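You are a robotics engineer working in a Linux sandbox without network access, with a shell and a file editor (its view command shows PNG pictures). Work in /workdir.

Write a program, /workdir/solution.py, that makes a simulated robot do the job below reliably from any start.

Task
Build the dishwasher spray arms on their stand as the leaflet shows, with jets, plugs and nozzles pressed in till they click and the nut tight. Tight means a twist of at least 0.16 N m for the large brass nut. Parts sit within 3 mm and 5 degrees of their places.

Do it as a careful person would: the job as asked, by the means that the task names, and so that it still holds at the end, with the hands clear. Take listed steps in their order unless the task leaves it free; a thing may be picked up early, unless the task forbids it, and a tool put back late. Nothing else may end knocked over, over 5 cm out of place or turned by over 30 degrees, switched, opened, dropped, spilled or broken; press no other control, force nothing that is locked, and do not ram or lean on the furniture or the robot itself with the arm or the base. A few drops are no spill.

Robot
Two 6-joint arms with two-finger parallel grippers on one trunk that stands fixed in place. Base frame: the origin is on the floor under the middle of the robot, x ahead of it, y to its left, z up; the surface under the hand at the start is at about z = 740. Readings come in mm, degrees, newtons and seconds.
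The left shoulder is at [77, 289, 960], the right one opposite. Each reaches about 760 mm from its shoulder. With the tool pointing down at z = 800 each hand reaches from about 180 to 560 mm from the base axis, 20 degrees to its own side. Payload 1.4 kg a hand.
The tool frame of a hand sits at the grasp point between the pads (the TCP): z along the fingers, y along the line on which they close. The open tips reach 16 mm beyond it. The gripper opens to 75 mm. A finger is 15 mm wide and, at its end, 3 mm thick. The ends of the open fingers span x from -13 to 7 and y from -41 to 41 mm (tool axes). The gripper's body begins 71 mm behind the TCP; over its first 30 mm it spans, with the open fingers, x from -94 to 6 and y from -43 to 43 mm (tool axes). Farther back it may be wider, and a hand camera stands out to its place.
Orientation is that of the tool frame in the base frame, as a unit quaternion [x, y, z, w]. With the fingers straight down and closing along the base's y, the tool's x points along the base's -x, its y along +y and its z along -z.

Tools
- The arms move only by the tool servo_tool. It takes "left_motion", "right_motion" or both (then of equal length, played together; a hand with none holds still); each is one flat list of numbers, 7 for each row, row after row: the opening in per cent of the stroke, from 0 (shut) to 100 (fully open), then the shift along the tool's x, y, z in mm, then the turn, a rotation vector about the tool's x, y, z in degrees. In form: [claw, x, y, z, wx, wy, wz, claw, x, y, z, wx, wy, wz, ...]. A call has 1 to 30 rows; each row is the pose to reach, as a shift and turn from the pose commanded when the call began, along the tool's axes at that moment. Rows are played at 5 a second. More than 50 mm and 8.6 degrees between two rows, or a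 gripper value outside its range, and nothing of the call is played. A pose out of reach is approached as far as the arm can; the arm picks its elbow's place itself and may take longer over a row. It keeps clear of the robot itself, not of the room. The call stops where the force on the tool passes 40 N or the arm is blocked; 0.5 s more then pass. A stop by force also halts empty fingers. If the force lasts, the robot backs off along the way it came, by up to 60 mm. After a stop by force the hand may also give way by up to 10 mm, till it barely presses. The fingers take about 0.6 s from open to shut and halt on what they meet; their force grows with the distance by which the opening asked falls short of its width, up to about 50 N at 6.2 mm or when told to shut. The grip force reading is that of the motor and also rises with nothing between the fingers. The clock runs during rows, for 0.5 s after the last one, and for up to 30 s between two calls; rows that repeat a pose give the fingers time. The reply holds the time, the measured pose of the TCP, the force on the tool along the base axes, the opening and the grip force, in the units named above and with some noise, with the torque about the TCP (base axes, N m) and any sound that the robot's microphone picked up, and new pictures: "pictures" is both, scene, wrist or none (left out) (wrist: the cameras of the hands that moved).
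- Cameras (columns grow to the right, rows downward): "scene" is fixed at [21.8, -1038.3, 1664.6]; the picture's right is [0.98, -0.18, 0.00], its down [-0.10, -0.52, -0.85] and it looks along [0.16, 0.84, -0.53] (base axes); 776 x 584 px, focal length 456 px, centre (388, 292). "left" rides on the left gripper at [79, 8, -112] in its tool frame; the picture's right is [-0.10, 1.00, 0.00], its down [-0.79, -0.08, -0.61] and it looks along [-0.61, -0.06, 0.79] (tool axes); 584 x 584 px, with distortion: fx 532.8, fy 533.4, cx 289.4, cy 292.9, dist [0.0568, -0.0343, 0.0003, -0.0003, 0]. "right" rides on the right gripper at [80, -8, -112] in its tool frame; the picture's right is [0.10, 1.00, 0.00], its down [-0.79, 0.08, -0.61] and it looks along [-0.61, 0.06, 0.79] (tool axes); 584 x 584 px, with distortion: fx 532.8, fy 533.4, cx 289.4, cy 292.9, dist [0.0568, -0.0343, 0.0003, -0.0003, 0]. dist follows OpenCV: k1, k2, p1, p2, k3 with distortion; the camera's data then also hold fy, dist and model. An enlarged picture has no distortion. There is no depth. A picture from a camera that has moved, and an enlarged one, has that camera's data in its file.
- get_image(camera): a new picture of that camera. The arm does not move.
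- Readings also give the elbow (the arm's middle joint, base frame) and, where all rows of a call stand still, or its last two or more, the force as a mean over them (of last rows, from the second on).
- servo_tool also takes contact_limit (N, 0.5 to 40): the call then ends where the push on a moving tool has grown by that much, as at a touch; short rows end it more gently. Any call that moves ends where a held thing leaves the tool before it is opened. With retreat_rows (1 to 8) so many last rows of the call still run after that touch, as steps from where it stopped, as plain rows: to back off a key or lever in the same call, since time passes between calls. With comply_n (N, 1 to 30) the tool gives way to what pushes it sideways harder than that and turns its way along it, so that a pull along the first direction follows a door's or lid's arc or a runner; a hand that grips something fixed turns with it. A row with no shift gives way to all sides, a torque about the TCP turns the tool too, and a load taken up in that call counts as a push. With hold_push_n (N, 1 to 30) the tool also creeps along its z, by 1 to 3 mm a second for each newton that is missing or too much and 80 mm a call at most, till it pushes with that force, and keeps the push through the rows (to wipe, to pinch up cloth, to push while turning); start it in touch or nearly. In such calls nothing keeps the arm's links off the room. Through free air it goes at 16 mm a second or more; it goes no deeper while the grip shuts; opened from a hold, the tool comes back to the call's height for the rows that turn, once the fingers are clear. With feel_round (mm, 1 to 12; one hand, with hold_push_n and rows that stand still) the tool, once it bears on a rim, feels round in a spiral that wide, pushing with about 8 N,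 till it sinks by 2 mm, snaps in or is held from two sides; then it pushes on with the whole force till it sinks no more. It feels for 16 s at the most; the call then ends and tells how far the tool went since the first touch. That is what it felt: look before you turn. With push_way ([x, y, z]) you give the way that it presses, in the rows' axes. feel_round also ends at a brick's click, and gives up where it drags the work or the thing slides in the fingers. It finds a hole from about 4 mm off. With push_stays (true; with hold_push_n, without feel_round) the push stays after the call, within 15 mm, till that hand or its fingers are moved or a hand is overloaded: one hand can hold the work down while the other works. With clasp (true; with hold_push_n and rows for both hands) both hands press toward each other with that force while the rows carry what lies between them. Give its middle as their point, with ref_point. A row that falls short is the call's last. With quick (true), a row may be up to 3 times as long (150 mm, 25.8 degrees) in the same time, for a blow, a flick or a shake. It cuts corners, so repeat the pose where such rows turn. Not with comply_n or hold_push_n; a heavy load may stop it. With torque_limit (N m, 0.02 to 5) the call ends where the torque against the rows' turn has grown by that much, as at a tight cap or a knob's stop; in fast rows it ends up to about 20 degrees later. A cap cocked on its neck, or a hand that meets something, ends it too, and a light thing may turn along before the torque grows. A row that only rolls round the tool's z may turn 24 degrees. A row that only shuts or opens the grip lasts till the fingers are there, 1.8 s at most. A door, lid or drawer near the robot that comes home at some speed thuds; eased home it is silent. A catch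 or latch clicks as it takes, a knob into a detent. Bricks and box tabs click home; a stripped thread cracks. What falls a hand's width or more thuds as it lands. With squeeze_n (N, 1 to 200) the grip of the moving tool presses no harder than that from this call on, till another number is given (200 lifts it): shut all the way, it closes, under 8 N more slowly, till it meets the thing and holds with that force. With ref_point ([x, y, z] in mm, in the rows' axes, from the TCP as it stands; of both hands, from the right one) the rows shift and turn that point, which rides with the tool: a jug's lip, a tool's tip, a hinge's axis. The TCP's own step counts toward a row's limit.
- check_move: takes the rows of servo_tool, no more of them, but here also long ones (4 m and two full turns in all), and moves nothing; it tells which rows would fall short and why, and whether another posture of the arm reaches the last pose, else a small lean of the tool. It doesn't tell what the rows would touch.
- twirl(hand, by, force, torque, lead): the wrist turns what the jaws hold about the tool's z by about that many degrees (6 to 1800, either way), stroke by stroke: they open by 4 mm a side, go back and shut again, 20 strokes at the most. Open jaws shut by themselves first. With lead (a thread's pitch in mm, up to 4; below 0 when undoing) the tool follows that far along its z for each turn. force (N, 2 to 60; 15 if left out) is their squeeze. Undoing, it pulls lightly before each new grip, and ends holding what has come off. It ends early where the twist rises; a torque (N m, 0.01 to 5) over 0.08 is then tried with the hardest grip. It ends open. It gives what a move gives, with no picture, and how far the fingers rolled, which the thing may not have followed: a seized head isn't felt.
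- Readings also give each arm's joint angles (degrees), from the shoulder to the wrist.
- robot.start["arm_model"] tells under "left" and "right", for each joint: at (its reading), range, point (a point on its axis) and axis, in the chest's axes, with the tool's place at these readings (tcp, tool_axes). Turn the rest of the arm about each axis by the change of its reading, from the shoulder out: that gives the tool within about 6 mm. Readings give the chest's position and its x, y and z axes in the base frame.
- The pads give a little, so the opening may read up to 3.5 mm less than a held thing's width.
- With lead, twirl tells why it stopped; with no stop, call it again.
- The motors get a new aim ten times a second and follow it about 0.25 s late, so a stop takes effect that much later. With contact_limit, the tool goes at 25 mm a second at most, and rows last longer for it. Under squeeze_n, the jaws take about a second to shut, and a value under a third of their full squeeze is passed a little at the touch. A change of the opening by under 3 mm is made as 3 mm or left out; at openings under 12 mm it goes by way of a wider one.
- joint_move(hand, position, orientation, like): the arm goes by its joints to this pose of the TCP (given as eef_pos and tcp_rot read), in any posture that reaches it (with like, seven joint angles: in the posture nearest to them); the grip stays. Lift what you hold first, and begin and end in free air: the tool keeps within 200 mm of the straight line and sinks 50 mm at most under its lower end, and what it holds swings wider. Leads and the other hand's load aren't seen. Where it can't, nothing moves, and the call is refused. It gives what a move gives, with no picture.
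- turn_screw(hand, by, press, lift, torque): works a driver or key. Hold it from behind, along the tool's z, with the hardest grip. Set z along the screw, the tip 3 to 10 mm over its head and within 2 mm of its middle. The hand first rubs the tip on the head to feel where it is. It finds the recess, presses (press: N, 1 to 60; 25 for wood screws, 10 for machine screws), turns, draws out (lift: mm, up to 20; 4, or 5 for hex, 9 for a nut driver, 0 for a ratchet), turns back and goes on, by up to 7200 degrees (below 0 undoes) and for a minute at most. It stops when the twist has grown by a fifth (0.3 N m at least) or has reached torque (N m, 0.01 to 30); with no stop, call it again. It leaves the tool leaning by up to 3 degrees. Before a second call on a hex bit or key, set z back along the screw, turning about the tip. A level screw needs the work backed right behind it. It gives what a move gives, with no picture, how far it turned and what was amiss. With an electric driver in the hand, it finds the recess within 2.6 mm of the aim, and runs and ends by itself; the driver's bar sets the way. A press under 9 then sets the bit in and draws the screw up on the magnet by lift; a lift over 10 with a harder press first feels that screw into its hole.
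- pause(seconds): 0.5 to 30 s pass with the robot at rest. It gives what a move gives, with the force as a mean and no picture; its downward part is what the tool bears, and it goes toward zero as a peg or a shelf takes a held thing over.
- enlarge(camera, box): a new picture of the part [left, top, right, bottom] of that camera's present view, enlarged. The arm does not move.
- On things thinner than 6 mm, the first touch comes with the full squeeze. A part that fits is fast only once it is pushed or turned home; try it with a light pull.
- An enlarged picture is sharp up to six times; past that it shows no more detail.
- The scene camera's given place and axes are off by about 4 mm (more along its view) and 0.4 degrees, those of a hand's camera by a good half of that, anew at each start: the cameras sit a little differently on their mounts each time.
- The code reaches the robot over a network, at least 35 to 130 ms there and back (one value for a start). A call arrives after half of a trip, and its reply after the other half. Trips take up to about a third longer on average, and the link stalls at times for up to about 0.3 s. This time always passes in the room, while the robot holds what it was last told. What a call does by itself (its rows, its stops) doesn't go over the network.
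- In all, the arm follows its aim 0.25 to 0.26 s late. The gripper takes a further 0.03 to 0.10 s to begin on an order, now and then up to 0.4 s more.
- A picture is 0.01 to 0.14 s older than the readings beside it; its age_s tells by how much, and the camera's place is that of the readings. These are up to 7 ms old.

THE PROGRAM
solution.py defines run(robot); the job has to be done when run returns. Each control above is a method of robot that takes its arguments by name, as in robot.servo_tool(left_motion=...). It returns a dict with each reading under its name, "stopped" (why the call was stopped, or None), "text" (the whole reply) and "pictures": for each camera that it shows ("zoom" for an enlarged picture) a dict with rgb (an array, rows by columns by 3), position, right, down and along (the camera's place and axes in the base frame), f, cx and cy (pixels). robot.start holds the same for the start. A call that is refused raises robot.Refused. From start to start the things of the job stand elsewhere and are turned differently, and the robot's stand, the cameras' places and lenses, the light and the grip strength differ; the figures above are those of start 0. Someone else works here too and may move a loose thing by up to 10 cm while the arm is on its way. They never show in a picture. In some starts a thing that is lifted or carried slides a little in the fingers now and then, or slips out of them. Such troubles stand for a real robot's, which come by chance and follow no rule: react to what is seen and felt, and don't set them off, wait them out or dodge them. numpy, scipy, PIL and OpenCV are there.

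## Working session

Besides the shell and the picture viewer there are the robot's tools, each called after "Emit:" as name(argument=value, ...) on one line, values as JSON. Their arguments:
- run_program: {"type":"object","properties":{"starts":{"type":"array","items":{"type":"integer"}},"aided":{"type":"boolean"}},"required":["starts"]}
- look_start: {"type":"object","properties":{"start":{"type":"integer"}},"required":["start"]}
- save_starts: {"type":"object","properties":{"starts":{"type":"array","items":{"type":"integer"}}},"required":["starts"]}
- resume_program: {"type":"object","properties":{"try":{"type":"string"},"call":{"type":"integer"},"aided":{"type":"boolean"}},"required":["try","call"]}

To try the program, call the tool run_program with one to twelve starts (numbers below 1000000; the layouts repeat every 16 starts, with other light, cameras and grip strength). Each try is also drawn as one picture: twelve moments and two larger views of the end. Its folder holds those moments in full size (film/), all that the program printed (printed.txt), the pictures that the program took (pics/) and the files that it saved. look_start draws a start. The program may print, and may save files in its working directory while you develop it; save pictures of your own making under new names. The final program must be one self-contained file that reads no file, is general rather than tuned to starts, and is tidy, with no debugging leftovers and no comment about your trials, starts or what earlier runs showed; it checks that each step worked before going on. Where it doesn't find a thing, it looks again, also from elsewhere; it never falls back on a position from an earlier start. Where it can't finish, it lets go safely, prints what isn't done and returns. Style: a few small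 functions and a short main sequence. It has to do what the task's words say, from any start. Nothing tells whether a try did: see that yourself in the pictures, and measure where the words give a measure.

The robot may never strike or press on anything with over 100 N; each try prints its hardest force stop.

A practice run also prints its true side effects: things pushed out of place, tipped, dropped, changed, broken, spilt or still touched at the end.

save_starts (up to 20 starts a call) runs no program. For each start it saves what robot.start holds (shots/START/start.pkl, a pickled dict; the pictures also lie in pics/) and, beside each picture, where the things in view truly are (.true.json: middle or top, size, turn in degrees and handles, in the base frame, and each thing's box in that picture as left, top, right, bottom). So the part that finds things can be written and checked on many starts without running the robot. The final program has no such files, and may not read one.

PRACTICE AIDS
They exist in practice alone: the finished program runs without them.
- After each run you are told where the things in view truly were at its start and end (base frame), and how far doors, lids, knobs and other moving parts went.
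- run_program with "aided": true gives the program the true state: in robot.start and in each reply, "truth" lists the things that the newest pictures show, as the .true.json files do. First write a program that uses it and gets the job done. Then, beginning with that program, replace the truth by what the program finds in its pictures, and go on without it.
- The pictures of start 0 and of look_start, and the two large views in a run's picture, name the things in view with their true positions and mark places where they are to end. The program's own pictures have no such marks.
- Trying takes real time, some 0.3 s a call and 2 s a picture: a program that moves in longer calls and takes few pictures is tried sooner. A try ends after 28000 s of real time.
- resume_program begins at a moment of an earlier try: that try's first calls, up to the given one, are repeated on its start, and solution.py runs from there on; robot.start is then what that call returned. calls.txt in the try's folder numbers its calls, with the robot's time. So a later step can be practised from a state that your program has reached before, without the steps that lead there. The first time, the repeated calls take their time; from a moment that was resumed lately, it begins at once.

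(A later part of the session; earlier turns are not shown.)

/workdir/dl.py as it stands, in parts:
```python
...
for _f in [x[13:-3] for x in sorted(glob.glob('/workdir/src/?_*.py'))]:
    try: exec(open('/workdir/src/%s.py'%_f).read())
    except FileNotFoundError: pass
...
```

```bash
cd /workdir; cat src/f_bench.py src/g_plan.py src/h_handle.py
```

```text
# ---------------------------------------------------------------- looking about

LARGE = {STAND: 0, RINSE_ARM: 22, WASH_ARM: 25, JET_BOARD: 0, NOZZLE_BOARD: 0}      # heights over the table
LOOKOUTS = [np.array([x, y * side, TABLE]) for side in (-1, 1)
            for x, y in ((560, 70), (340, 70), (340, 270), (380, 450), (560, 440), (580, 270))]


class Bench:
    """The two hands and what is known of the things on the table."""

    def __init__(self, robot):
        self.hands = [Hand(robot, name) for name in ("left", "right")]
        self.table = slab("table", pose((600, 0, TABLE)), 900, 900, -40, 0)
        self.leaflet = self.stand = None
        self.things = [self.table]
        self.built = []             # the things that are on the spindle
        self.last_seen = {}         # for each shape, where one went missing

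    def loose(self, *shapes):
        return [thing for thing in self.things if thing.shape in shapes and thing not in self.built]

    def arms(self):
        return self.built[1:4:2]

    def forget(self, thing):
        self.things.remove(thing)
        self.last_seen[thing.shape] = flat(thing.place) + UP * TABLE

    def floor(self, points):
        """The height of what a small part would lie on at these points."""
        under = [self.table] + self.loose(STAND, JET_BOARD, NOZZLE_BOARD, REST)
        return np.max([thing.top_at(points) for thing in under], axis=0)

    def room(self, hand, *skip, gap=None):
        return Room([thing for thing in self.things if thing not in skip], hand, gap, hand.load)

    def park(self, hand):
        q = np.array([45 * hand.side, -14, 32, 62, 0, 0]) * DEG
        if abs(q - hand.q).max() > 5 * DEG:
            hand.follow(self.room(hand).route(hand.q, q))

    def travel(self, hand, q):
        """Moves one hand to a posture, with the other one out of its way."""
        if q is None:
            raise Trouble(f"the {hand.name} arm cannot reach that far")
        self.park(self.hands[hand.side > 0])
        hand.follow(self.room(hand).route(hand.q, q))

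    def sight(self, point, distance, aside):
        """A picture from above a point, with the hand turned by about `aside` from straight ahead."""
        hand = next((hand for hand in self.hands if hand.load), self.hands[int(point[1] < 0)])
        spot, ways = carry(hand.mount @ turn(0, 0.2), UP * distance), []
        for azimuth, lean in itertools.product(np.arange(-90, 91, 22.5) * DEG, np.arange(-35, 46, 10) * DEG):
            q = hand.solve(placed(leaning(bearing(point - hand.base) + azimuth, lean), spot, point), 4 * DEG)
            if q is not None:
                ways.append((hand.strain(q) + lean + 0.4 * abs(azimuth - aside * hand.side), q))
        hand.gap = hand.gap if hand.load else STROKE
        room = self.room(hand)
        self.travel(hand, next((q for _, q in sorted(ways, key=cheapest) if room.clearance(q) > 15), None))
        return hand.picture()

    def unclaimed(self, points):
        """Which of these points lie neither behind the leaflet nor on the stand or a spray arm."""
        local = carry(inverse(self.leaflet.T), points)
        free = (local[:, 2] < -10) | (abs(local[:, 1]) > 260)
        for thing in self.loose(WASH_ARM, RINSE_ARM):
            free &= thing.top_at(points) == 0
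        return free

    def hide_known(self, view, margin):
        for thing in self.loose(*PARTS, WASH_ARM, RINSE_ARM) + self.built:
            if view.scale(thing.place) < 40:
                view.hide(thing.shape, thing.T, margin)

    def scan(self, point, aside):
        """Looks down on a point from high up, and notes the small parts that are not yet known."""
        view = self.sight(point, 370, aside)
        keep(view, 'sweep')  #D
        for shapes, spot in parts_seen(view):
            self.hide_known(view, 3)
            if view.shows(spot[None])[0] and self.unclaimed(spot[None])[0]:
                self.identify(view.hand, shapes, spot)
        view.unmask()
        return view

    def identify(self, hand, shapes, spot):
        """Takes a close look at a spot, and notes the parts of these shapes that lie there."""
        view = hand.close_up(spot + circle(37, 0))
        for _ in range(1 if RING in shapes else 3):
            self.hide_known(view, 1.2)
            T, score, shape = max(((*recognise(view, shape, spot), shape) for shape in shapes), key=best_fit)
            if score: note('identify', shape.name, T[:3, 3], T[:3, 2], score); show(view, (shape, T), text='%s %.2f' % (shape.name[-6:], score))  #D
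            if score < (0.42 if shape.colour else 0.55):
                return
            part = Thing(shape, T @ turn(0, np.pi) if shape in (RING, SPACER) and T[2, 2] < 0 else T)
            part.view = view
            self.things.append(part)

    def anchor(self):
        """Puts the parts that were just seen where their pictures show them on the table or a board."""
        for part in self.loose(*PARTS):
            view, part.view = part.view, None
            if view is None:
                continue
            ray, floor = part.place - view.eye, self.floor(part.place[None])[0]
            drop = floor - carry(part.T, part.shape.cloud)[:, 2].min()
            if abs(drop) > 15:
                self.things.remove(part)
            part.T = pose(ray / ray[2] * drop * (abs(drop) < 5)) @ part.T
            for board in self.loose(JET_BOARD, NOZZLE_BOARD):
                T, score = fit([view], board.shape, board.T, near(board.T, (0.5, 0.5, 0.01), (0.003,) * 3), (3.5, 2, 1))
                if score > 0.3:
                    part.T = board.T @ inverse(T) @ part.T
                    note('anchor', part.shape.name, part.place, drop, (board.T - T)[:3, 3], score)  #D

    def locate(self, shape, views):
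        """Notes a large thing if these pictures show it."""
        T, score = find_fixture(views, shape, TABLE + LARGE[shape], self.unclaimed)
        note('locate', shape.name, None if T is None else T[:3, 3], score)  #D
        if score > 0.25:
            self.things.append(Thing(shape, T))

    def survey(self):
        """Finds the things of the job."""
        self.things.append(unknown := slab("not yet seen", self.table.T, 900, 900, 0, 155))
        views = []
        for aside in (1.3, -1.3, 0):
            views += [self.scan(point, aside) for point in LOOKOUTS]
            for shape in LARGE:
                if not self.loose(shape):
                    self.locate(shape, views)
            if all(self.loose(shape) for shape in LARGE):
                break
        self.things.remove(unknown)
        for shape in (STAND, WASH_ARM, RINSE_ARM):
            if not self.loose(shape):
                raise Trouble(f"the {shape.name} was not found")
        self.stand, steel, green = (self.loose(shape)[0] for shape in (STAND, WASH_ARM, RINSE_ARM))
        self.things.append(Thing(REST, steel.T @ pose((0, 30 * np.sign(carry(inverse(steel.T), green.place)[1]), -25))))
        self.anchor()

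    def search(self, shape):
        """The loose things of this shape; if none is known, looks about till one is found."""
        places, views = [(point, aside) for aside in (-1.3, 0, 1.3) for point in LOOKOUTS], []
        if shape in self.last_seen:
            lost = self.last_seen[shape]
            places[:12] = sorted(places[:12], key=lambda place: norm(place[0] - lost))
            places[:0] = [(lost, 1.0), (lost, -1.0)]
        elif shape.colour in ("blue", "red"):
            places[:12] = places[11::-1]
        for point, aside in places:
            if self.loose(shape):
                break
            try:
                views.append(self.scan(point, aside))
            except Trouble:
                continue
            if shape in LARGE:
                self.locate(shape, views[-3:])
            self.anchor()
        if not self.loose(shape):
            raise Trouble(f"no {shape.name} was found")
        return self.loose(shape)


def leaflet_postures(hand, target):
    """Postures, high over the table, that show the leaflet with every joint at many angles."""
    postures = []
    for x, y, z, roll in ((300, 60, 1120, 0), (330, 260, 1100, 75), (420, 160, 1030, -40), (330, -20, 1020, -80),
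                          (430, 10, 1120, 45), (360, 330, 1000, 0), (260, 160, 1060, 100), (400, 230, 1150, -90)):
        eye = np.array([x, y * hand.side, z])
        level = frame(eye, target - eye, np.cross(UP, target - eye))
        rolled = (hand.solve(level @ turn(2, roll * hand.side * share * DEG) @ turn(0, -0.17) @ inverse(hand.mount), 2 * DEG)
                  for share in (1, 0.8, 0.6, 0.3))
        postures += [q for q in rolled if q is not None and hand.pose(q)[2, 3] > 915][:1]
    return sorted(postures, key=lambda q: q[5])


def find_leaflet(bench):
    """Looks at the leaflet from many sides, which also calibrates the arms and their cameras."""
    views = []
    for y in (110, -120, 300):
        for hand in bench.hands:
            bench.park(bench.hands[hand.side > 0])
            for q in leaflet_postures(hand, np.array([760, y, 860])):
                hand.follow(hand.sweep(q))
                views.append(hand.picture())
        if found := calibrate(bench.hands, views):
            (_, normal), spots = found
            bench.leaflet = slab("leaflet", frame(np.median(spots, 0), normal, UP), 190, 260, -3, 20)
            bench.things.append(bench.leaflet)
            return
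    raise Trouble("the leaflet was not found")


# ---------------------------------------------------------------- choosing how to hold things

PINCH = np.array([2.0, 0.0, 11.5])      # where the fingertips hold small things
Goal = collections.namedtuple("Goal", "place leans azimuths heights")
Grasp = collections.namedtuple("Grasp", "cost hand held gap")


def holding(shape, lean):
    """A thing's pose in the tool's frame, when the fingers lean like this against its axis."""
    if shape in PUSH_FITS and abs(lean) < 65 * DEG:
        return inverse(placed(leaning(0, lean), np.array([-2, 0, 16]), UP * -1))
    depth = PINCH if shape.top < 7.9 else np.array([0, 0, 6])
    return inverse(placed(leaning(0, lean), depth, UP * max(shape.top - 6, 0) / 2 * (abs(lean) < 40 * DEG)))


def squared(shape, held):
    """A pose in the tool's frame as the jaws leave it: in the middle, and square to the pads."""
    if abs(held[1, 2]) > 0.7:
        way = np.array([0, np.sign(held[1, 2]), 0])
        return frame(held[:3, 3] * (1, 0, 1) - way * (shape.top + shape.bottom) / 2, way, held[:3, 0])
    return frame(held[:3, 3] * (1, 0, 1), held[:3, 2] * (1, 0, 1), held[:3, 0])


def width_held(shape, held):
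    return shape.top - shape.bottom if abs(held[1, 2]) > 0.7 else shape.width


def tool_poses(thing, lean):
    """The tool poses that take a thing with this lean against its axis, or end to end if lean is None."""
    shape, T = thing.shape, thing.T
    if lean is None:
        middle = carry(T, UP * (shape.top + shape.bottom) / 2)
        return [placed(leaning(bearing(T[:3, 2]) + side * np.pi / 2, lean * DEG), PINCH, middle)
                for side in (-1, 1) for lean in (0, 20) if abs(T[2, 2]) < 0.2]
    if shape.holes:
        roll = np.arcsin(T[2, 1])
        turns = [turn(0, -roll * share) @ turn(2, spin) for spin in (0, np.pi) for share in ((0, 0.4) if abs(roll) > 0.15 else (1,))]
    elif abs(T[2, 2]) > 0.9:
        turns = [turn(2, spin * DEG) for spin in range(0, 360, 15)]
    else:
        turns = [turn(2, bearing(T[2, :3]) + spin * DEG) for spin in (0, 180, 14, -14, 166, 194)]
    poses = [T @ spin @ inverse(holding(shape, lean)) for spin in turns]
    return [tool for tool in poses if tool[2, 2] < -0.55]


class Planner:
    """Weighs the ways to take one thing and to bring it to its goal."""

    def __init__(self, bench, shape, goal):
        self.bench, self.shape, self.goal = bench, shape, goal
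        self.onward = {(hand, lean): cost for hand in bench.hands for lean, extra in goal.leans.items()
                       if (cost := extra + self.setting(hand, holding(shape, lean * DEG))[0]) < np.inf}

    def setting(self, hand, held):
        """The best tool pose that holds the thing upright at the goal, after its cost."""
        room = Room(self.bench.things, hand, self.shape.width + (4 if self.shape in PUSH_FITS else 10))
        if self.shape.holes:
            room.balls = np.vstack([room.balls, [ball for ball in held_balls(Thing(self.shape, held)) if norm(ball[:3]) > 50]])
        tools = [upright(held, self.goal.place, azimuth) for azimuth in self.goal.azimuths]
        return min(((room.cost(tool, self.goal.heights), tool) for tool in tools), key=cheapest)

    def grasps(self, thing, options, least=0.0):
        """For each (hand, lean) that can take the thing as it lies, the best grasp."""
        found, rooms = {}, {}
        for hand, lean in options:
            final = lean is not None and self.shape in PUSH_FITS and abs(lean) < 65
            for tool, (spare, extra) in itertools.product(tool_poses(thing, lean and lean * DEG), ((11, 0), (5, 0.5))):
                gap = width_held(self.shape, inverse(tool) @ thing.T) + spare
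                if hand.solve(tool, 3 * DEG) is None:
                    continue
                if (hand, gap) not in rooms:
                    rooms[hand, gap] = Room([other for other in self.bench.things if other is not self.subject], hand, gap)
                for rise in (0,) if final else (0, 1.5, 3):
                    cost = rooms[hand, gap].cost(up(tool, rise), least=least) + extra + 0.2 * rise + 2 * tool[2, 1] ** 2
                    if cost < found.get((hand, lean), (np.inf,))[0]:
                        found[hand, lean] = Grasp(cost, hand, inverse(up(tool, rise)) @ thing.T, gap)
                    if cost < 2:
                        break
        return found

    def direct(self, thing, subject=None):
        """The best grasp that takes the thing straight to the goal; its cost is that of the whole way."""
        self.subject = subject or thing
        ways = [grasp._replace(cost=grasp.cost + self.onward[option]) for option, grasp in self.grasps(thing, self.onward).items()]
        return min(ways, key=cheapest, default=Grasp(np.inf, None, None, 0))

    def detour(self, thing, grasps=None):
        """The best way to lay the thing down elsewhere first: (cost, grasp, the tool's pose there)."""
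        self.subject = thing
        options = list(itertools.product(self.bench.hands, [*range(-135, 136, 15), None]))
        grasps = grasps or (self.grasps(thing, options) or self.grasps(thing, options, -2.5)).values()
        others = [other for other in self.bench.things if other is not thing]
        spots, known, ways = clear_spots(self.bench, others), {}, [(np.inf, None, None)]
        for grasp in sorted(grasps, key=cheapest):
            room, held = Room(others, grasp.hand, grasp.gap), squared(self.shape, grasp.held)
            tried = [way for way in ways[1:] if way[1].hand is grasp.hand]
            if len({id(way[1]) for way in tried}) >= 3 or grasp.cost > min(ways, key=cheapest)[0]:
                continue
            for (index, spot), azimuth in itertools.product(enumerate(spots), range(0, 360, 20)):
                tool, resting = laid_down(self.shape, held, spot, azimuth * DEG)
                cost = np.inf if tool is None else grasp.cost + room.cost(tool)
                if cost < np.inf:
                    key = index, round(bearing(resting[:3, 2]) / (10 * DEG)) * (resting[2, 2] < 0.5), round(resting[2, 2])
                    if key not in known:
                        known[key] = min(self.direct(Thing(self.shape, resting), thing).cost, 9 + abs(spot[1]) / 200)
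                    ways.append((cost + known[key], grasp, tool))
        return min(ways, key=cheapest)


def upright(held, place, azimuth):
    """The tool pose that holds a thing upright at a place, with the fingers in the plane of this azimuth."""
    return pose(place) @ turn(2, azimuth - bearing(inverse(held)[:3, 1]) + np.pi / 2) @ inverse(held)


def laid_down(shape, held, spot, azimuth):
    """The tool pose that lays a held part down on a spot, and the pose that the part comes to rest in."""
    slope = np.arctan2(*(leaning(0, 0) @ held)[[0, 2], 2])
    if abs(held[1, 2]) > 0.7:
        leans = [10 * DEG]
    elif shape in PUSH_FITS:
        leans = [slope - np.sign(slope) * tilt * DEG for tilt in (90, 105)]
    else:
        leans = [slope] + [half_turn(slope)] * (shape is not NUT) + [slope - np.sign(slope) * np.pi / 2] * (held[2, 2] > 0)
    lean = next((lean for lean in leans if -33 * DEG < lean < 47 * DEG), min(leans, key=abs))
    if abs(lean) > 50 * DEG:
        return None, None
    axes = leaning(azimuth, lean)
    part = pose(spot, (axes @ held)[:3, :3])
    axis = part[:3, 2]
    resting = pose(spot) if abs(axis[2]) > 0.9 else frame(spot, flat(axis), UP)
    part, resting = (up(T, spot[2] - carry(T, shape.cloud)[:, 2].min()) for T in (part, resting))
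    return up(part, 1.2) @ inverse(held), resting


def clear_spots(bench, things):
    """Some level places, well inside the table and apart from each other, where a part can be laid down."""
    corners = np.vstack([carry(thing.T, thing.shape.bodies[0]) for thing in bench.loose(STAND, JET_BOARD, NOZZLE_BOARD, REST)])
    hull = cv2.convexHull(np.float32(corners[:, :2]))
    grid = np.array([(x, y, 0.0) for x in range(240, 700, 12) for y in range(-520, 560, 12)
                     if cv2.pointPolygonTest(hull, (x, y), True) > 24])
    grid[:, 2] = bench.floor(grid)
    room = np.zeros(len(grid))
    for radius in (20, 27, 35, 45):
        level = np.all([abs(bench.floor(grid + step) - grid[:, 2]) < 1 for step in circle(radius, 0, count=20)], axis=0)
        room += level * (room == (radius > 20) * room.max())
    for thing in things:
        if thing.shape in PARTS or thing.shape.holes or thing.shape is STAND:
            near = [norm((grid - point)[:, :2]) for point in carry(thing.T, thing.shape.cloud[::4])]
            line = carry(thing.T, np.outer(np.linspace(-1, 1, 21), (thing.shape.radius, 0, 0)))
            room[np.min(near + [norm((grid - point)[:, :2]) - 12 for point in line], axis=0) < 30] = 0
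    spots = []
    for index in np.argsort(abs(grid[:, 1]) / 300 - room):
        if room[index] and all(norm(grid[index] - spot) > 75 for spot in spots):
            spots.append(grid[index])
    return spots[:14]


# ---------------------------------------------------------------- taking things and laying them down

def refit(bench, hand, thing):
    """Measures a loose thing from close by, and forgets it if it is no longer there."""
    shape = thing.shape
    view = hand.close_up(carry(thing.T, block(1, 1, -1, 1) * min(shape.radius * 1.1 + 12, 60)))
    T, score = fit([view], shape, thing.T, near(thing.T, (4, 4, 1.5), (5, 5, 5)), (5, 3, 2, 1, 0.6, 0.4))
    if score < 0.5 and shape in PARTS:
        again, sure = recognise(view, shape, thing.place)
        if sure > max(score, 0.42) and between(again[:3, 2], thing.T[:3, 2]) < 15 * DEG and norm(again[:3, 3] - thing.place) < 9:
            T, score = frame(again[:3, 3], again[:3, 2], thing.T[:3, 0]), sure
    note('refit', shape.name, T[:3, 3], T[:3, 3] - thing.place, rotvec(T @ inverse(thing.T)) / DEG, score); show(view, (shape, T), text='refit %.2f' % score)  #D
    if score < 0.4:
        bench.forget(thing)
        raise Trouble(f"the {shape.name} is not where it was")
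    thing.T = T


def refit_load(hand, view=None):
    """Measures how the held thing sits in the fingers, and gives the picture with the thing masked."""
    load = hand.load
    if abs(hand.opening + 1.5 - width_held(load.shape, load.T)) > 4.5:
        raise Trouble(f"the {load.shape.name} is not held properly")
    view = view or hand.close_up(carry(hand.pose() @ load.T, block(1, 1, -1, 1) * min(load.shape.radius * 1.2 + 8, 45)))
    view.unmask(())
    start, fits = view.tool @ load.T, []
    for x, z, tilt in ((0, 0, 0), (0, 3, 0), (3, 0, 0), (-3, 0, 0), (0, 0, 15), (0, 0, -15), (0, 6, 0)):
        T = view.tool @ pose(load.place + (x, 0, z)) @ turn(1, tilt * DEG) @ pose(axes=load.T[:3, :3])
        fits.append(fit([view], load.shape, T, near(T, (2, 0.8, 2), (1, 4, 1), view.tool[:3, :3]), (2.5, 1.5, 1, 0.6, 0.4, 0.3)))
        if fits[-1][1] > 0.55:
            break
    T, score = max(fits, key=best_fit)
    note('load', load.shape.name, carry(inverse(view.tool), T[:3, 3]), carry(inverse(view.tool), T[:3, 3]) - load.place, rotvec(inverse(view.tool) @ T @ inverse(load.T)) / DEG, score, len(fits), hand.opening); view.load = (load.shape, T)  #D
    if score < 0.3:
        show(view, view.load, text='bad load %.2f' % score)  #D
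        raise Trouble(f"the {load.shape.name} is not held properly")
    load.T = inverse(view.tool) @ T
    view.unmask()
    view.hide(load.shape, T)
    return view


def pick(bench, thing, grasp):
    hand, hand.gap = grasp.hand, grasp.gap
    bench.travel(hand, hand.solve(up(thing.T @ inverse(grasp.held), 45)))
    refit(bench, hand, thing)
    tool = thing.T @ inverse(grasp.held)
    hand.glide(up(tool, 16))
    hand.settle(up(tool, 16), PINCH, 1.4, UP, 3, tries=4)
    hand.glide(up(tool, 1.5), pace=6)
    left = hand.settle(tool, PINCH, 1.0, tool[:3, 1], 2, tries=4)
    hand.grip(0, 200)
    note('gripped', hand.name, left, hand.opening, (hand.pose() - tool)[:3, 3])  #D
    bench.forget(thing)
    hand.load = Thing(thing.shape, squared(thing.shape, inverse(hand.pose()) @ thing.T))
    if abs(hand.opening + 1.5 - width_held(thing.shape, grasp.held)) > 4:
        hand.load = None
        hand.grip(grasp.gap)
    hand.slide(UP * 40)
    if not hand.load:
        raise Trouble(f"the fingers missed the {thing.shape.name}")
    v = refit_load(hand)
    show(v, v.load, text='load')  #D


def release(hand, spare=10):
    """Opens the fingers and draws them back. Gives the thing as it was let go."""
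    thing = hand.load
    gap, thing.T, hand.load = width_held(thing.shape, thing.T) + spare, hand.pose() @ thing.T, None
    hand.grip(gap)
    hand.slide(unit(UP - hand.pose()[:3, 2]) * 45)
    return thing


def lay_down(bench, grasp, tool):
    """Lays the held part down where the planned grasp would have put it, and finds it again."""
    hand, shape = grasp.hand, grasp.hand.load.shape
    planned = tool @ squared(shape, grasp.held)
    lowest = carry(planned, shape.cloud)[:, 2].min()
    tool = up(tool, max(lowest - carry(tool @ hand.load.T, shape.cloud)[:, 2].min(), -1))
    bench.travel(hand, hand.solve(up(tool, 40)))
    hand.glide(up(tool, 1), pace=7)
    hand.settle(tool, PINCH, 2.0, tries=2)
    spot = release(hand, grasp.gap - width_held(shape, grasp.held)).place
    bench.last_seen[shape] = spot
    bench.identify(hand, [shape], spot)
    bench.anchor()


def fetch(bench, shape, goal):
    """Gets a thing into a hand so that it can be brought to the goal. Gives the hand and its pose there."""
    for _ in range(6):
        hand = next((hand for hand in bench.hands if hand.load), None)
        things = [] if hand else bench.search(shape)
        planner = Planner(bench, shape, goal)
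        if hand:
            cost, tool = planner.setting(hand, hand.load.T)
            lean = np.arctan2(hand.load.T[0, 2], -hand.load.T[2, 2]) / DEG
            note('setting', hand.name, cost, lean)  #D
            if cost < np.inf and min(goal.leans) - 14 < lean < max(goal.leans) + 14:
                return hand, tool
            _, grasp, tool = planner.detour(hand.load, [Grasp(0, hand, hand.load.T, width_held(shape, hand.load.T) + 8)])
        else:
            grasp, thing = min(((planner.direct(thing), thing) for thing in things), key=lambda way: way[0].cost)
            tool, best = None, grasp.cost - 1.5
            note('direct', shape.name, thing.place, grasp.cost, grasp.hand and grasp.hand.name)  #D
            for other in sorted(things, key=lambda thing: norm(thing.place - goal.place)) * (shape in PARTS):
                if best > 3.5 + 6 * (tool is not None) and (way := planner.detour(other))[0] < best:
                    (best, grasp, tool), thing = way, other
                    note('detour', thing.place, best, grasp.cost, grasp.hand.name, tool[:3, 3])  #D
            if grasp.hand is None:
                raise Trouble(f"no way was found to take the {shape.name}")
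            pick(bench, thing, grasp)
        if tool is not None:
            lay_down(bench, grasp, tool)
        elif hand:
            raise Trouble(f"no place was found for the {shape.name}")
    raise Trouble(f"the {shape.name} could not be turned the right way")
```

```bash
cd /workdir; cat src/i_build.py src/w_main.py src/z_dev.py src/x0.py src/x2.py
```

```text
# ---------------------------------------------------------------- threading things on the spindle

SEATS = (45, 61, 87, 110, 123, 135.5)       # the middles of what is on the spindle, over the table
ALL_ROUND = np.arange(0, 360, 10) * DEG


def move_stand(bench, place):
    """Takes note of where the stand, with all that is on it, has been seen."""
    stand = bench.stand
    shift = pose(flat(place - stand.place))
    for thing in [stand] + bench.built:
        thing.T = shift @ thing.T


def find_stand(bench):
    """Looks for the stand and the arms on it from above, in case that they have moved."""
    for aside in (0.6, -0.6, 1.3, -1.3):
        view = bench.sight(bench.stand.place + UP * 50, 340, aside)
        T, score = find_fixture([view], STAND, TABLE, lambda points: norm(points - bench.stand.place) < 160)
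        note('find stand', score)  #D
        if score > 0.2:
            move_stand(bench, T[:3, 3])
            return find_angles(bench, view)
    raise Trouble("the stand was not found")


def spindle_end(bench, hand):
    """Where the top of the spindle is, seen past the thing in the hand."""
    start = bench.stand.T
    view = refit_load(hand, hand.close_up(np.vstack([carry(start, block(16, 16, 95, 150)), hand.where(hand.load.place + block(20, 20, -20, 20))])))
    if len(bench.built) == 5:
        T, _ = fit([view], RING, up(start, 123), near(up(start, 123), (4, 4, 2), (0.3, 0.3, 0.3)), (5, 3, 2, 1, 0.6, 0.4))
        start, shape, prior = up(T, -123), PIN, near(up(T, -123), (0.5, 0.5, 0.3), (0.1, 0.1, 0.1))
    else:
        shape, prior = SPINDLE, near(start, (4, 4, 0.4), (0.1, 0.1, 0.1))
    shifts = [pose(view.camera[:3, 0] * x + view.camera[:3, 1] * y) for x, y in ((0, 0), (-4, 0), (4, 0), (0, -3), (0, 3))]
    T, score = max((fit([view], shape, shift @ start, prior, (3, 2, 1, 0.6, 0.4)) for shift in shifts), key=best_fit)
    note('spindle', T[:3, 3], T[:3, 3] - bench.stand.place, score); show(view, view.load, (shape, T), text='spindle %.2f' % score)  #D
    if score < 0.3:
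        raise Trouble("the spindle is not where it was")
    return T[:3, 3]


def over_spindle(bench, shape, leans, seat):
    """Holds a thing just over the spindle. Gives the hand and its poses for the thing's heights."""
    clear = 146.5 - shape.bottom
    goal = Goal(bench.stand.place + UP * seat, leans, ALL_ROUND, np.linspace(2, clear + 8 - seat, 5))
    hand, tool = fetch(bench, shape, goal)
    azimuth = bearing(tool[:3, 1]) - np.pi / 2
    asides = [heading(azimuth + side) * (30 if shape.holes else 24) for side in (np.pi / 2, -np.pi / 2)]
    aside = min(asides, key=lambda aside: norm(goal.place + aside - hand.base))
    bench.travel(hand, hand.solve(upright(hand.load.T, bench.stand.place + UP * (clear + 4) + aside, azimuth)))
    foot = spindle_end(bench, hand)
    return hand, lambda height: upright(hand.load.T, foot + UP * height, azimuth)


def thread(bench, shape):
    """Slides a ring, the spacer or a spray arm down the spindle."""
    seat, clear = SEATS[len(bench.built)], 146.5 - shape.bottom
    hand, tool = over_spindle(bench, shape, {lean: abs(lean - 35) / 25 for lean in range(25, 51, 5) if lean < 50 or not shape.holes}, seat)
    entered = max(116 - shape.bottom, seat + 1)
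    ahead = unit(flat(hand.pose()[:3, 2]))
    for shift in (0, 3, -3, 6, -6):
        hand.glide(pose(ahead * shift) @ tool(clear + 3), pace=8)
        hand.settle(pose(ahead * shift) @ tool(clear + 2), hand.load.place, 1.2, UP, 2.5, tries=4)
        hand.glide(pose(ahead * shift / 2) @ tool(entered), pace=5)
        v = refit_load(hand)
        miss = hand.where(hand.load.place) - carry(tool(entered), hand.load.place)
        note('entered', shift, miss, hand.reply[hand.name + '_wrist_force']); show(v, v.load, text='entered')  #D
        if miss[2] < 5:
            break
        hand.slide(UP * (clear + 3 - entered - miss[2]))
    else:
        raise Trouble(f"the {shape.name} does not go on the spindle")
    if entered > seat + 2:
        hand.glide(tool(seat + 1), pace=7)
    note('down', hand.where(hand.load.place) - bench.stand.place, hand.reply[hand.name + '_wrist_force'])  #D
    thing = release(hand)
    thing.T = frame(bench.stand.place + UP * seat, UP, thing.T[:3, 0])
    view = hand.close_up(carry(thing.T, block(60 if shape.holes else 24, 24, -24, 24)))
    fits = [fit([view], shape, up(thing.T, rise), near(up(thing.T, rise), (3, 3, 3), (3, 3, 3))) for rise in (0, -4, 4)]
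    T, score = max(fits, key=best_fit)
    note('seated', T[:3, 3] - thing.place, T[:3, 2], score); show(view, (shape, T), text='seated %.2f' % score); tr(shape.name[-4:] + '|stand')  #D
    if score < 0.25 or abs(T[2, 3] - thing.place[2]) > 6:
        raise Trouble(f"the {shape.name} does not sit in its place")
    thing.T = frame(thing.place, UP, T[:3, 0])
    bench.things.append(thing)
    bench.built.append(thing)


# ---------------------------------------------------------------- turning the spray arms

def find_angles(bench, view):
    """Measures which way the spray arms point, the upper one first."""
    for arm in bench.arms()[::-1]:
        starts = [pose(arm.place) @ turn(2, bearing(arm.T[:3, 0]) + angle * DEG) for angle in range(-88, 92, 4)]
        starts = sorted(starts, key=lambda T: clearness(view, arm.shape, T, 4))[-3:]
        T, score = max((fit([view], arm.shape, T, near(T, (1.5, 1.5, 0.5), (0.7, 0.7, 3)), (5, 3, 1.5, 1)) for T in starts), key=best_fit)
        note('angle', arm.shape.name, bearing(T[:3, 0]) / DEG, (T - arm.T)[:3, 3], score); show(view, (arm.shape, T), text='angle %.2f' % score)  #D
        if score > 0.25:
            arm.T = frame(arm.place, UP, T[:3, 0])
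        elif arm is bench.arms()[-1]:
            raise Trouble(f"the {arm.shape.name} was not seen on the stand")
        view.hide(arm.shape, arm.T, 2)


def pushes(bench, arm, start, angle):
    """The ways to push an arm round by an angle with the shut fingertips: (cost, hand, path)."""
    way, level = np.sign(angle), arm.place + UP * (arm.shape.top - 12)
    after = Thing(arm.shape, arm.T @ turn(2, angle))
    for hand, end, lean, aside in itertools.product(bench.hands, (0, np.pi), (20, 45), (-40, 0, 40)):
        axes = leaning(bearing(arm.place - hand.base) + aside * DEG, lean * DEG)

        def posture(turned, height=0):
            return hand.solve(placed(axes, PINCH + (0, 0, 3), level + heading(start + end + turned) * 90 + UP * height), 3 * DEG)

        def lag(thing, turned, gap, heights):
            """How far behind the bar the fingertips are when they have this gap to it."""
            room = Room([bench.table, thing], hand, 0)
            for behind in np.arange(8, 40, 1.5) * DEG:
                path = [posture(turned - way * behind, height) for height in heights]
                if all(q is not None for q in path) and room.clearance(*path) > gap:
                    return behind
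            return np.nan

        if any(posture(turned) is None for turned in (-way * 0.4, angle - way * 0.25)):
            continue
        first, last = -way * lag(arm, 0, 7, (0, 15, 30)), angle - way * lag(after, angle, 0, (0,))
        if np.isnan(first + last):
            continue
        path = [posture(first, height) for height in (45, 30, 18, 8)]
        path += [posture(turned) for turned in np.linspace(first, last, int(abs(last - first) / (5 * DEG)) + 3)]
        path += [posture(last - way * 0.1, height) for height in (0, 15, 30, 45)]
        if all(q is not None for q in path):
            gap = Room([thing for thing in bench.things if thing is not arm], hand, 0).clearance(*path[::2])
            if gap > 3:
                yield max(hand.strain(q) for q in path) + np.exp(-gap / 6) + 3 * abs(angle - last) + abs(hand.q - path[0]).max() / 3, hand, path


def swing(bench, arm, target, within):
    """Pushes a spray arm round till it points this way."""
    for _ in range(8):
        now = bearing(arm.T[:3, 0])
        angle = (target - now + np.pi) % (2 * np.pi) - np.pi
        note('swing', now / DEG, target / DEG)  #D
        if abs(angle) < within:
            return
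        steps = [np.clip(angle, -most * DEG, most * DEG) for most in (110, 70, 40, 20)]
        for step in dict.fromkeys(steps + [-np.sign(angle) * most * DEG for most in (110, 70)]):
            if ways := list(pushes(bench, arm, now, step)):
                break
        else:
            raise Trouble(f"the {arm.shape.name} cannot be turned")
        _, hand, path = min(ways, key=cheapest)
        hand.gap = 0
        bench.travel(hand, path[0])
        arm.T = arm.T @ turn(2, step)
        hand.follow(path[1:-4] + path[-5:-4] * 2 + path[-4:])
        find_angles(bench, bench.sight(arm.place, 300, 0))
    raise Trouble(f"the {arm.shape.name} does not turn as it should")


def line_up(bench):
    """Turns the rinse arm till it lies along the wash arm."""
    for _ in range(3):
        lower, upper = (bearing(arm.T[:3, 0]) for arm in bench.arms())
        if abs(half_turn(lower - upper)) < 3.5 * DEG:
            return
        swing(bench, bench.arms()[1], upper + half_turn(lower - upper), 3 * DEG)


# ---------------------------------------------------------------- jets, plugs and nozzles

def hole_goal(shape, T, hole):
    across = bearing(T[:3, 1]) + np.r_[-30:31:15, 150:211:15] * DEG
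    leans = {-46: 0, -52: 0.3} | ({-22: 0, -34: 0} if shape is PLUG else {})
    return Goal(carry(T, hole) + UP * 6, leans, across, (0, 14, 32))


def next_hole(bench, arm, shape):
    """Chooses the hole that is filled next; turns the arm first if that pays."""
    holes = [hole for hole, part in arm.shape.holes if part is shape]
    side = np.sign(np.median([thing.place[1] for thing in bench.search(shape)]))

    def costs(T):
        now, arm.T = arm.T, T
        planners = [Planner(bench, shape, hole_goal(shape, T, hole)._replace(leans={-46: 0})) for hole in holes]
        arm.T = now
        return [min([7] + [cost + 1.5 * (hand.side != side) for (hand, _), cost in planner.onward.items()]) for planner in planners]

    if min(now := costs(arm.T)) > 1.2:
        turns = {angle: costs(arm.T @ turn(2, angle * DEG)) for angle in range(-165, 181, 15) if angle}
        angle = min(turns, key=lambda angle: min(turns[angle]) + np.mean(turns[angle]) / 2 + abs(angle) / 300)
        note('holes', np.array(now), angle, np.array(turns[angle]))  #D
        if min(turns[angle]) < min(now) - 0.8:
            swing(bench, arm, bearing(arm.T[:3, 0]) + angle * DEG, 7 * DEG)
            now = costs(arm.T)
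    note('holes', np.array(now))  #D
    return holes[np.argmin(now)]


def measure(hand, arm, hole, level):
    """Measures the held part and the bar in one picture. Gives the bar's pose."""
    view = refit_load(hand, hand.close_up(carry(level, hole + block(46 if arm.shape.top > 10 else 66, 18, 0, 20))))
    T, score = fit([view], arm.shape, level, near(level, (0.6, 0.6, 1), (0.1, 0.1, 0.75), level[:3, :3]), (6, 4, 2, 1, 0.6, 0.4))
    rel = inverse(T) @ hand.pose() @ hand.load.T; note('measure', carry(rel, UP * hand.load.shape.bottom) - hole, rel[:2, 2] / DEG, (T - arm.T)[:3, 3], T[:3, 2] / DEG, score); show(view, view.load, (arm.shape, T), text='aim %.2f' % score)  #D
    if score < 0.3:
        raise Trouble(f"the {arm.shape.name} is not where it was")
    return T


def aim(hand, arm, hole, azimuth):
    """Brings the stem's tip just over the hole, tilted as the bar will tilt under the push."""
    tilt = twist([0, 0, 0, *np.cross(UP, arm.T[:3, 0]) * np.sign(hole[0]) * 0.88 / arm.shape.top])
    level = arm.T
    for attempt in range(7):
        level = measure(hand, arm, hole, level)
        tip, mouth = carry(hand.load.T, UP * hand.load.shape.bottom), carry(level, hole)
        axes, arc = tilt @ upright(hand.load.T, mouth, azimuth), hand.arc(tip)
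        off = hand.where(tip) - mouth
        landing = norm((off - arc / arc[2] * (off[2] - 1))[:2])
        note('landing', landing, off[2])  #D
        if landing < 0.45 + 0.05 * attempt and off[2] < 5:
            break
        if off[2] > 9:
            hand.glide(placed(axes, tip, mouth + arc / arc[2] * 5))
            hand.settle(placed(axes, tip, mouth + arc / arc[2] * 5), tip, 0.8, arc, 1.2, 0.8 * DEG, tries=3)
        else:
            hand.settle(placed(axes, tip, mouth + UP + arc / arc[2] * 2), tip, 0.3, arc, 1.0, 1.2 * DEG, tries=4)
    arm.T = frame(arm.place, UP, level[:3, 0])
    return tip


def press_in(bench, shape):
    """Puts one jet, plug or nozzle into the upper arm and presses it till it clicks."""
    arm = bench.arms()[-1]
    hole = next_hole(bench, arm, shape)
    hand, tool = fetch(bench, shape, hole_goal(shape, arm.T, hole))
    bench.travel(hand, hand.solve(up(tool, 24)))
    for _ in range(3):
        tip = aim(hand, arm, hole, bearing(tool[:3, 1]) - np.pi / 2)
        hand.sounds, above = "", hand.pose()
        hand.sink(tip, 6 + abs(hole[0]) * 0.88 / arm.shape.top)
        for force in (7, 13, 17, 21):
            if "snap" not in hand.sounds:
                hand.push(tip, -UP * force)
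                note('push', force, hand.where(tip) - carry(arm.T, hole), hand.reply[hand.name + '_wrist_force'], hand.opening)  #D
        if "snap" not in hand.sounds: show(hand.close_up(carry(arm.T, hole + block(40, 18, -10, 20))), text='no snap')  #D
        hand.push(tip, -UP, rows=2)
        if "snap" in hand.sounds:
            release(hand, 5)
            arm.shape = filled(arm.shape, hole, shape)
            return
        hand.glide(up(above, 8), pace=6)
    raise Trouble(f"a {shape.name} does not click in")


# ---------------------------------------------------------------- the nut

NUT_GRIP = np.array([3.0, 0.0, 14.0])
PITCH = 1.25


def set_nut(bench):
    """Sets the nut on the end of the spindle."""
    hand, tool = over_spindle(bench, NUT, {lean: abs(lean - 35) / 25 for lean in range(25, 56, 5)}, 144)
    azimuth, middle = bearing(hand.pose()[:3, 1]) - np.pi / 2, hand.load.place
    hand.glide(tool(158), pace=8)
    for _ in range(3):
        foot, arc = spindle_end(bench, hand), hand.arc(middle)
        for attempt in range(2):
            hover = upright(hand.load.T, foot + UP * 151.5 + arc / arc[2] * 4, azimuth)
            hand.settle(hover, hand.load.place, 0.4, arc, 1.2, tries=5)
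            foot = foot if attempt else spindle_end(bench, hand)
        hand.sink(middle, 11)
        refit_load(hand)
        note('nut down', hand.where(hand.load.place) - foot)  #D
        if hand.where(hand.load.place)[2] - foot[2] < 148.5:
            nut = release(hand, 14)
            nut.T = pose(bench.stand.place + UP * 144.2)
            bench.things.append(nut)
            return bench.built.append(nut)
        hand.glide(upright(hand.load.T, foot + UP * 158, azimuth), pace=6)
    raise Trouble("the nut does not go on the thread")


def measure_nut(bench, hand, middle):
    """Where the nut is, and the gap between it and the ring."""
    view = hand.close_up(middle + block(24, 24, -26, 14))
    T, sure = max((fit([view], NUT, pose(middle + UP * rise), near(pose(middle), (4, 4, 3), (0.5, 0.5, 0.5)), (4, 2, 1, 0.6, 0.4, 0.3))
                   for rise in (0, -3, 3)), key=best_fit)
    view.hide(NUT, T)
    under = pose(T[:3, 3] + UP * (123 + TABLE - middle[2]))
    S, score = max((fit([view], RING, up(under, rise), near(under, (0.4, 0.4, 4), (0.2, 0.2, 0.2)), (2, 1, 0.6, 0.4, 0.3))
                    for rise in (0, -2, 2)), key=best_fit)
    note('nut', T[:3, 3], T[2, 3] - S[2, 3] - 12.5, sure, score, [(x['centre'], x['yaw']) for x in truth('nut')]); show(view, (NUT, T), (RING, S), text='nut')  #D
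    if sure < 0.3:
        raise Trouble("the nut is not on the spindle")
    return T[:3, 3], T[2, 3] - S[2, 3] - 12.5


def widest_stroke(bench, middle):
    """The hand, the lean and the azimuths of the longest turn about the nut."""
    ways = []
    for hand, lean in itertools.product(bench.hands, np.arange(30, 61, 5) * DEG):
        room, run = Room([thing for thing in bench.things if thing is not bench.built[-1]], hand, 46), []
        for azimuth in bearing(middle - hand.base) + np.arange(-110, 111, 5) * DEG:
            q = hand.solve(placed(leaning(azimuth, lean), NUT_GRIP, middle), 6 * DEG)
            run = run + [azimuth] if q is not None and hand.strain(q) < 1.5 and room.clearance(q) > 2 else []
            ways.append((abs(lean - 35 * DEG) / (2 * DEG) - min(len(run), 30), hand, lean, run))
    return min(ways, key=cheapest)[1:]


def tighten(bench):
    """Screws the nut down, stroke by stroke, till it resists with well over the twist that is asked."""
    nut = bench.built[-1]
    hand, lean, azimuths = widest_stroke(bench, bench.stand.place + UP * 136)
    note('stroke', hand.name, lean / DEG, len(azimuths) * 5)  #D
    if len(azimuths) < 6:
        raise Trouble("the nut is out of reach")

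    def tool(azimuth):
        return placed(leaning(azimuth, lean), NUT_GRIP, middle + UP)

    middle, gap, hand.gap = nut.place, nut.place[2] - TABLE - SEATS[-1], 46
    bench.travel(hand, hand.solve(up(tool(azimuths[-1]), 25)))
    middle, _ = measure_nut(bench, hand, middle)
    hand.glide(tool(azimuths[-1]), pace=7)
    advance = PITCH * (azimuths[-1] - azimuths[0]) / (2 * np.pi)
    for stroke in range(int(18 / advance)):
        if stroke % 3 == 0:
            middle, gap = measure_nut(bench, hand, middle)
            nut.T = pose(bench.stand.place + UP * (SEATS[-1] + gap))
            hand.settle(tool(azimuths[-1]), NUT_GRIP, 1.5, tries=1)
        hand.grip(0, 25, 6)
        try:
            hand.follow([hand.solve(tool(azimuth), -3 * DEG) for azimuth in azimuths[-2::-1]], **({"torque_limit": 0.25} if gap < 1.5 else {}))
            tight = False
        except Stopped:
            tight = gap < 1.5
        note('stroke', stroke, gap, hand.opening, hand.reply[hand.name + '_moment'], hand.sounds)  #D
        hand.grip(46, 200, 3)
        if tight and measure_nut(bench, hand, middle)[1] < 0.7:
            return hand.slide(unit(UP - hand.pose()[:3, 2]) * 45)
        middle, gap = middle - UP * min(advance, max(gap, 0)), gap - advance
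        now = azimuths[0] + (bearing(hand.pose()[:3, 1]) - np.pi / 2 - azimuths[0] + 1) % (2 * np.pi) - 1
        hand.follow([hand.solve(tool(azimuth), -3 * DEG) for azimuth in azimuths if azimuth > now or azimuth == azimuths[-1]])
    raise Trouble("the nut does not get tight")


# ---------------------------------------------------------------- the job

def recover(bench):
    """After a step that went wrong: gets the hands clear and brings what is known up to date."""
    for hand in bench.hands:
        if hand.load and hand.opening < 4:
            bench.last_seen[hand.load.shape], hand.load = flat(hand.where(PINCH)) + UP * TABLE, None
        if bench.room(hand).clearance(hand.q) < 10:
            with contextlib.suppress(Trouble):
                hand.slide(UP * 35)
    if bench.stand:
        find_stand(bench)


def persist(bench, step, *arguments):
    """Does a step; tries it again, a few times, if it goes wrong."""
    for attempts_left in range(4, -1, -1):
        try:
            if attempts_left < 4:
                recover(bench)
            return step(bench, *arguments)
        except Trouble as trouble:
            print(f"Trouble: {trouble}.")
            note('TROUBLE', trouble)  #D
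            if not attempts_left:
                raise


def clear_hands(bench):
    for hand in bench.hands:
        bench.park(hand)


STEPS = [("calibrating at the leaflet", find_leaflet), ("finding the parts", Bench.survey),
         ("the lower ring", thread, RING), ("the wash arm", thread, WASH_ARM),
         *[(f"jet {n + 1}", press_in, JET) for n in range(6)], *[(f"plug {n + 1}", press_in, PLUG) for n in range(2)],
         ("the spacer", thread, SPACER), ("the rinse arm", thread, RINSE_ARM),
         *[(f"nozzle {n + 1}", press_in, NOZZLE) for n in range(4)], ("lining up the arms", line_up),
         ("the upper ring", thread, RING), ("the nut", set_nut), ("tightening the nut", tighten),
         ("clearing the hands", clear_hands)]
# ---------------------------------------------------------------- development only
import os, re, time, signal, pickle
np.set_printoptions(precision=2, suppress=True, linewidth=220)
LOG = []
_T0 = time.time()
_state = {}
def note(*a):
    with open('notes.txt', 'a') as f:
        print('[%d %.0fs]' % (len(LOG), time.time() - _T0), *[np.round(x, 2) if isinstance(x, (float, np.floating)) else x for x in a], file=f)
def startno():
    m = re.search(r'start(\d+)', os.getcwd()); return int(m.group(1)) if m else -1
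class Rec:
    def __init__(s, robot, limit):
        s.r = robot; s.start = robot.start; s.Refused = robot.Refused
        def boom(*a): raise KeyboardInterrupt('watchdog')
        signal.signal(signal.SIGALRM, boom); signal.alarm(limit)
    def __getattr__(s, n):
        def f(**k):
            o = getattr(s.r, n)(**k)
            LOG.append((n, k, {a: b for a, b in o.items() if a != 'pictures'}))
            if o.get('stopped'): note('STOP', o['stopped'])
            for line in o['text'].split('\n'):
                if n == 'servo_tool' and not re.match(r'time_s|left_|right_|chest|head pan|left joints|right joints', line): note('TEXT', line)
            return o
        return f
    def save(s):
        pickle.dump(LOG, open('log.pkl', 'wb'))
def keep(view, tag=''):
    os.makedirs('views', exist_ok=True)
    k = _state['n'] = _state.get('n', 0) + 1
    cv2.imwrite('views/%03d.png' % k, view.rgb[..., ::-1])
    pickle.dump(dict({a: b for a, b in view.__dict__.items() if a in ('opening', 'focal', 'centre', 'read', 'tool', 'camera', 'eye')}, tag=tag, name=view.hand.name, call=len(LOG)), open('views/%03d.pkl' % k, 'wb'))
    return view
def loadview(f):
    v = View.__new__(View); v.__dict__.update(pickle.load(open(f[:-4] + '.pkl', 'rb'))); v.rgb = cv2.imread(f[:-4] + '.png')[..., ::-1].copy()
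    v.smooth = cv2.GaussianBlur(np.float32(v.rgb), (0, 0), 0.8)
    v.free = np.ones(v.rgb.shape[:2], np.uint8)
    for part, side in itertools.product((FINGER, FINGER_ROOT, PALM), (-1, 1)):
        v.fill(v.free, carry(v.tool, (part + (0, v.opening / 2, 0)) * (1, side, 1)), 0)
    return v

def draw(v, shape, T, im=None, col=(255, 0, 255)):
    im = v.rgb.copy() if im is None else im
    p, n, k = edge_points(v, shape, T)
    for x in v.pixels(carry(T, p)):
        if abs(x).max() < 5000: cv2.circle(im, tuple(int(c * 8) for c in x), 10, col, -1, cv2.LINE_AA, 3)
    return im

def show(v, *pairs, text=''):
    im = v.rgb.copy()
    for sh, T in pairs: draw(v, sh, T, im)
    keep(v, [(sh.name, T) for sh, T in pairs])
    cv2.putText(im, '%d c%d %s' % (_state['n'], len(LOG) + _state.get('base', 0), text), (5, 22), 0, 0.7, (255, 0, 0), 2)
    cv2.imwrite('views/%03d.jpg' % _state['n'], im[..., ::-1])
def truth(key=''):
    for n, k, o in LOG[::-1]:
        if n in ('get_image', 'enlarge'):
            return [t for t in o.get('truth', []) if re.search(key, t['name']) and 'board' not in t['name'] and t['centre'][2] > 700]
def tr(key):
    note('TRUTH', *['%s %s y%d t%d;' % (t['name'].split()[-2][:4] + t['name'].split()[-1], [int(x) for x in t['centre']], t['yaw'], t['tilt']) for t in truth(key)])
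class _P(pickle.Pickler):
    def persistent_id(s, o):
        if isinstance(o, Rec) or type(o).__name__ == 'FakeRobot': return 'robot'
        if isinstance(o, Shape):
            for k, v in globals().items():
                if v is o: return k
        if isinstance(o, type) and globals().get(o.__name__) is o and o.__name__ != 'Rec': return o.__name__
def checkpoint(job, name):
    call = len(LOG) + _state.get('base', 0)
    with open('cp_%s.pkl' % name, 'wb') as f: _P(f).dump((job, call))
    note('CHECKPOINT', name, 'call', call)
def restore(robot, f):
    class U(pickle.Unpickler):
        def persistent_load(s, k): return robot if k == 'robot' else globals()[k]
    job, _state['base'] = U(open(f, 'rb')).load()
    return job
LIMIT, RESUME, LAST = 3000, None, 99
def run(robot):
    rb = Rec(robot, LIMIT)
    try:
        if RESUME:
            bench, first = restore(rb, RESUME)
            for hand in bench.hands: hand.take(rb.start)
        else:
            bench, first = Bench(rb), 0
        for index, (name, *step) in enumerate(STEPS):
            if index < first or index >= LAST: continue
            note('=====', index, name, 'cpu', int(time.process_time()))
            persist(bench, *step)
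            checkpoint((bench, index + 1), '%02d' % (index + 1))
        note('DONE')
    except Exception as e:
        import traceback; note('FAILED', traceback.format_exc()[-900:])
```

```bash
cd /workdir; sed -i '1s/.*/exec(open("\/workdir\/dl.py").read())/' dry.py; timeout 500 python dry.py '035_start3[2-3]' 2>&1 | tail -30
```

```text
Traceback (most recent call last):
  File "/workdir/dry.py", line 60, in <module>
    try: step[0](b,*step[1:])
         ~~~~~~~^^^^^^^^^^^^^
  File "<string>", line 62, in thread
  File "<string>", line 50, in over_spindle
  File "<string>", line 104, in fetch
  File "<string>", line 102, in detour
  File "<string>", line 125, in laid_down
TypeError: can't multiply sequence by non-int of type 'numpy.bool'
```

```bash
cd /workdir; python - <<'E'
import re
s=open('dl.py').read()
s=s.replace("exec(open('/workdir/src/%s.py'%_f).read())","exec(compile(open('/workdir/src/%s.py'%_f).read(),'/workdir/src/%s.py'%_f,'exec'))")
open('dl.py','w').write(s)
s=open('src/g_plan.py').read()
s=s.replace("* (held[2, 2] > 0)","* int(held[2, 2] > 0)")
open('src/g_plan.py','w').write(s)
E
timeout 500 python dry.py '035_start3[2-3]' v 2>&1 | tail -70
```

```text
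the lower ring
   direct white ring [ 460.78 -484.04  745.3 ] 1.55 right
   setting right 0.2 -40.0
   direct white ring [ 594.18 -493.53  745.27] 1.61 right
   setting right 0.2 -39.99
   direct white ring [ 539.97 -196.    745.  ] 1.61 right
   setting right 0.2 -39.99
Traceback (most recent call last):
  File "/workdir/dry.py", line 60, in <module>
    try: step[0](b,*step[1:])
         ~~~~~~~^^^^^^^^^^^^^
  File "/workdir/src/i_build.py", line 62, in thread
    hand, tool = over_spindle(bench, shape, {lean: abs(lean - 35) / 25 for lean in range(25, 51, 5) if lean < 50 or not shape.holes}, seat)
                 ~~~~~~~~~~~~^^^^^^^^^^^^^^^^^^^^^^^^^^^^^^^^^^^^^^^^^^^^^^^^^^^^^^^^^^^^^^^^^^^^^^^^^^^^^^^^^^^^^^^^^^^^^^^^^^^^^^^^^^^^^^
  File "/workdir/src/i_build.py", line 50, in over_spindle
    hand, tool = fetch(bench, shape, goal)
                 ~~~~~^^^^^^^^^^^^^^^^^^^^
  File "/workdir/src/h_handle.py", line 120, in fetch
    raise Trouble(f"the {shape.name} could not be turned the right way")
Trouble: the white ring could not be turned the right way
035_start32 {'pick': 3, 'calls': 37, 'stage': 3} 15s 
    the lower ring R1.6>R1.6>R1.6> FAIL the white ring could not be turned the right way
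the lower ring
   direct white ring [ 378.82 -243.36  745.67] 1.55 left
   setting left 0.13 -44.99
   direct white ring [ 395.99 -183.97  745.  ] 1.89 left
   setting left 0.13 -44.99
   direct white ring [ 395.99 -183.97  745.  ] 1.89 left
   setting left 0.13 -44.99
Traceback (most recent call last):
  File "/workdir/dry.py", line 60, in <module>
    try: step[0](b,*step[1:])
         ~~~~~~~^^^^^^^^^^^^^
  File "/workdir/src/i_build.py", line 62, in thread
    hand, tool = over_spindle(bench, shape, {lean: abs(lean - 35) / 25 for lean in range(25, 51, 5) if lean < 50 or not shape.holes}, seat)
                 ~~~~~~~~~~~~^^^^^^^^^^^^^^^^^^^^^^^^^^^^^^^^^^^^^^^^^^^^^^^^^^^^^^^^^^^^^^^^^^^^^^^^^^^^^^^^^^^^^^^^^^^^^^^^^^^^^^^^^^^^^^
  File "/workdir/src/i_build.py", line 50, in over_spindle
    hand, tool = fetch(bench, shape, goal)
                 ~~~~~^^^^^^^^^^^^^^^^^^^^
  File "/workdir/src/h_handle.py", line 120, in fetch
    raise Trouble(f"the {shape.name} could not be turned the right way")
Trouble: the white ring could not be turned the right way
035_start33 {'pick': 3, 'calls': 36, 'stage': 3} 6s 
    the lower ring L1.5>L1.9>L1.9> FAIL the white ring could not be turned the right way
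```

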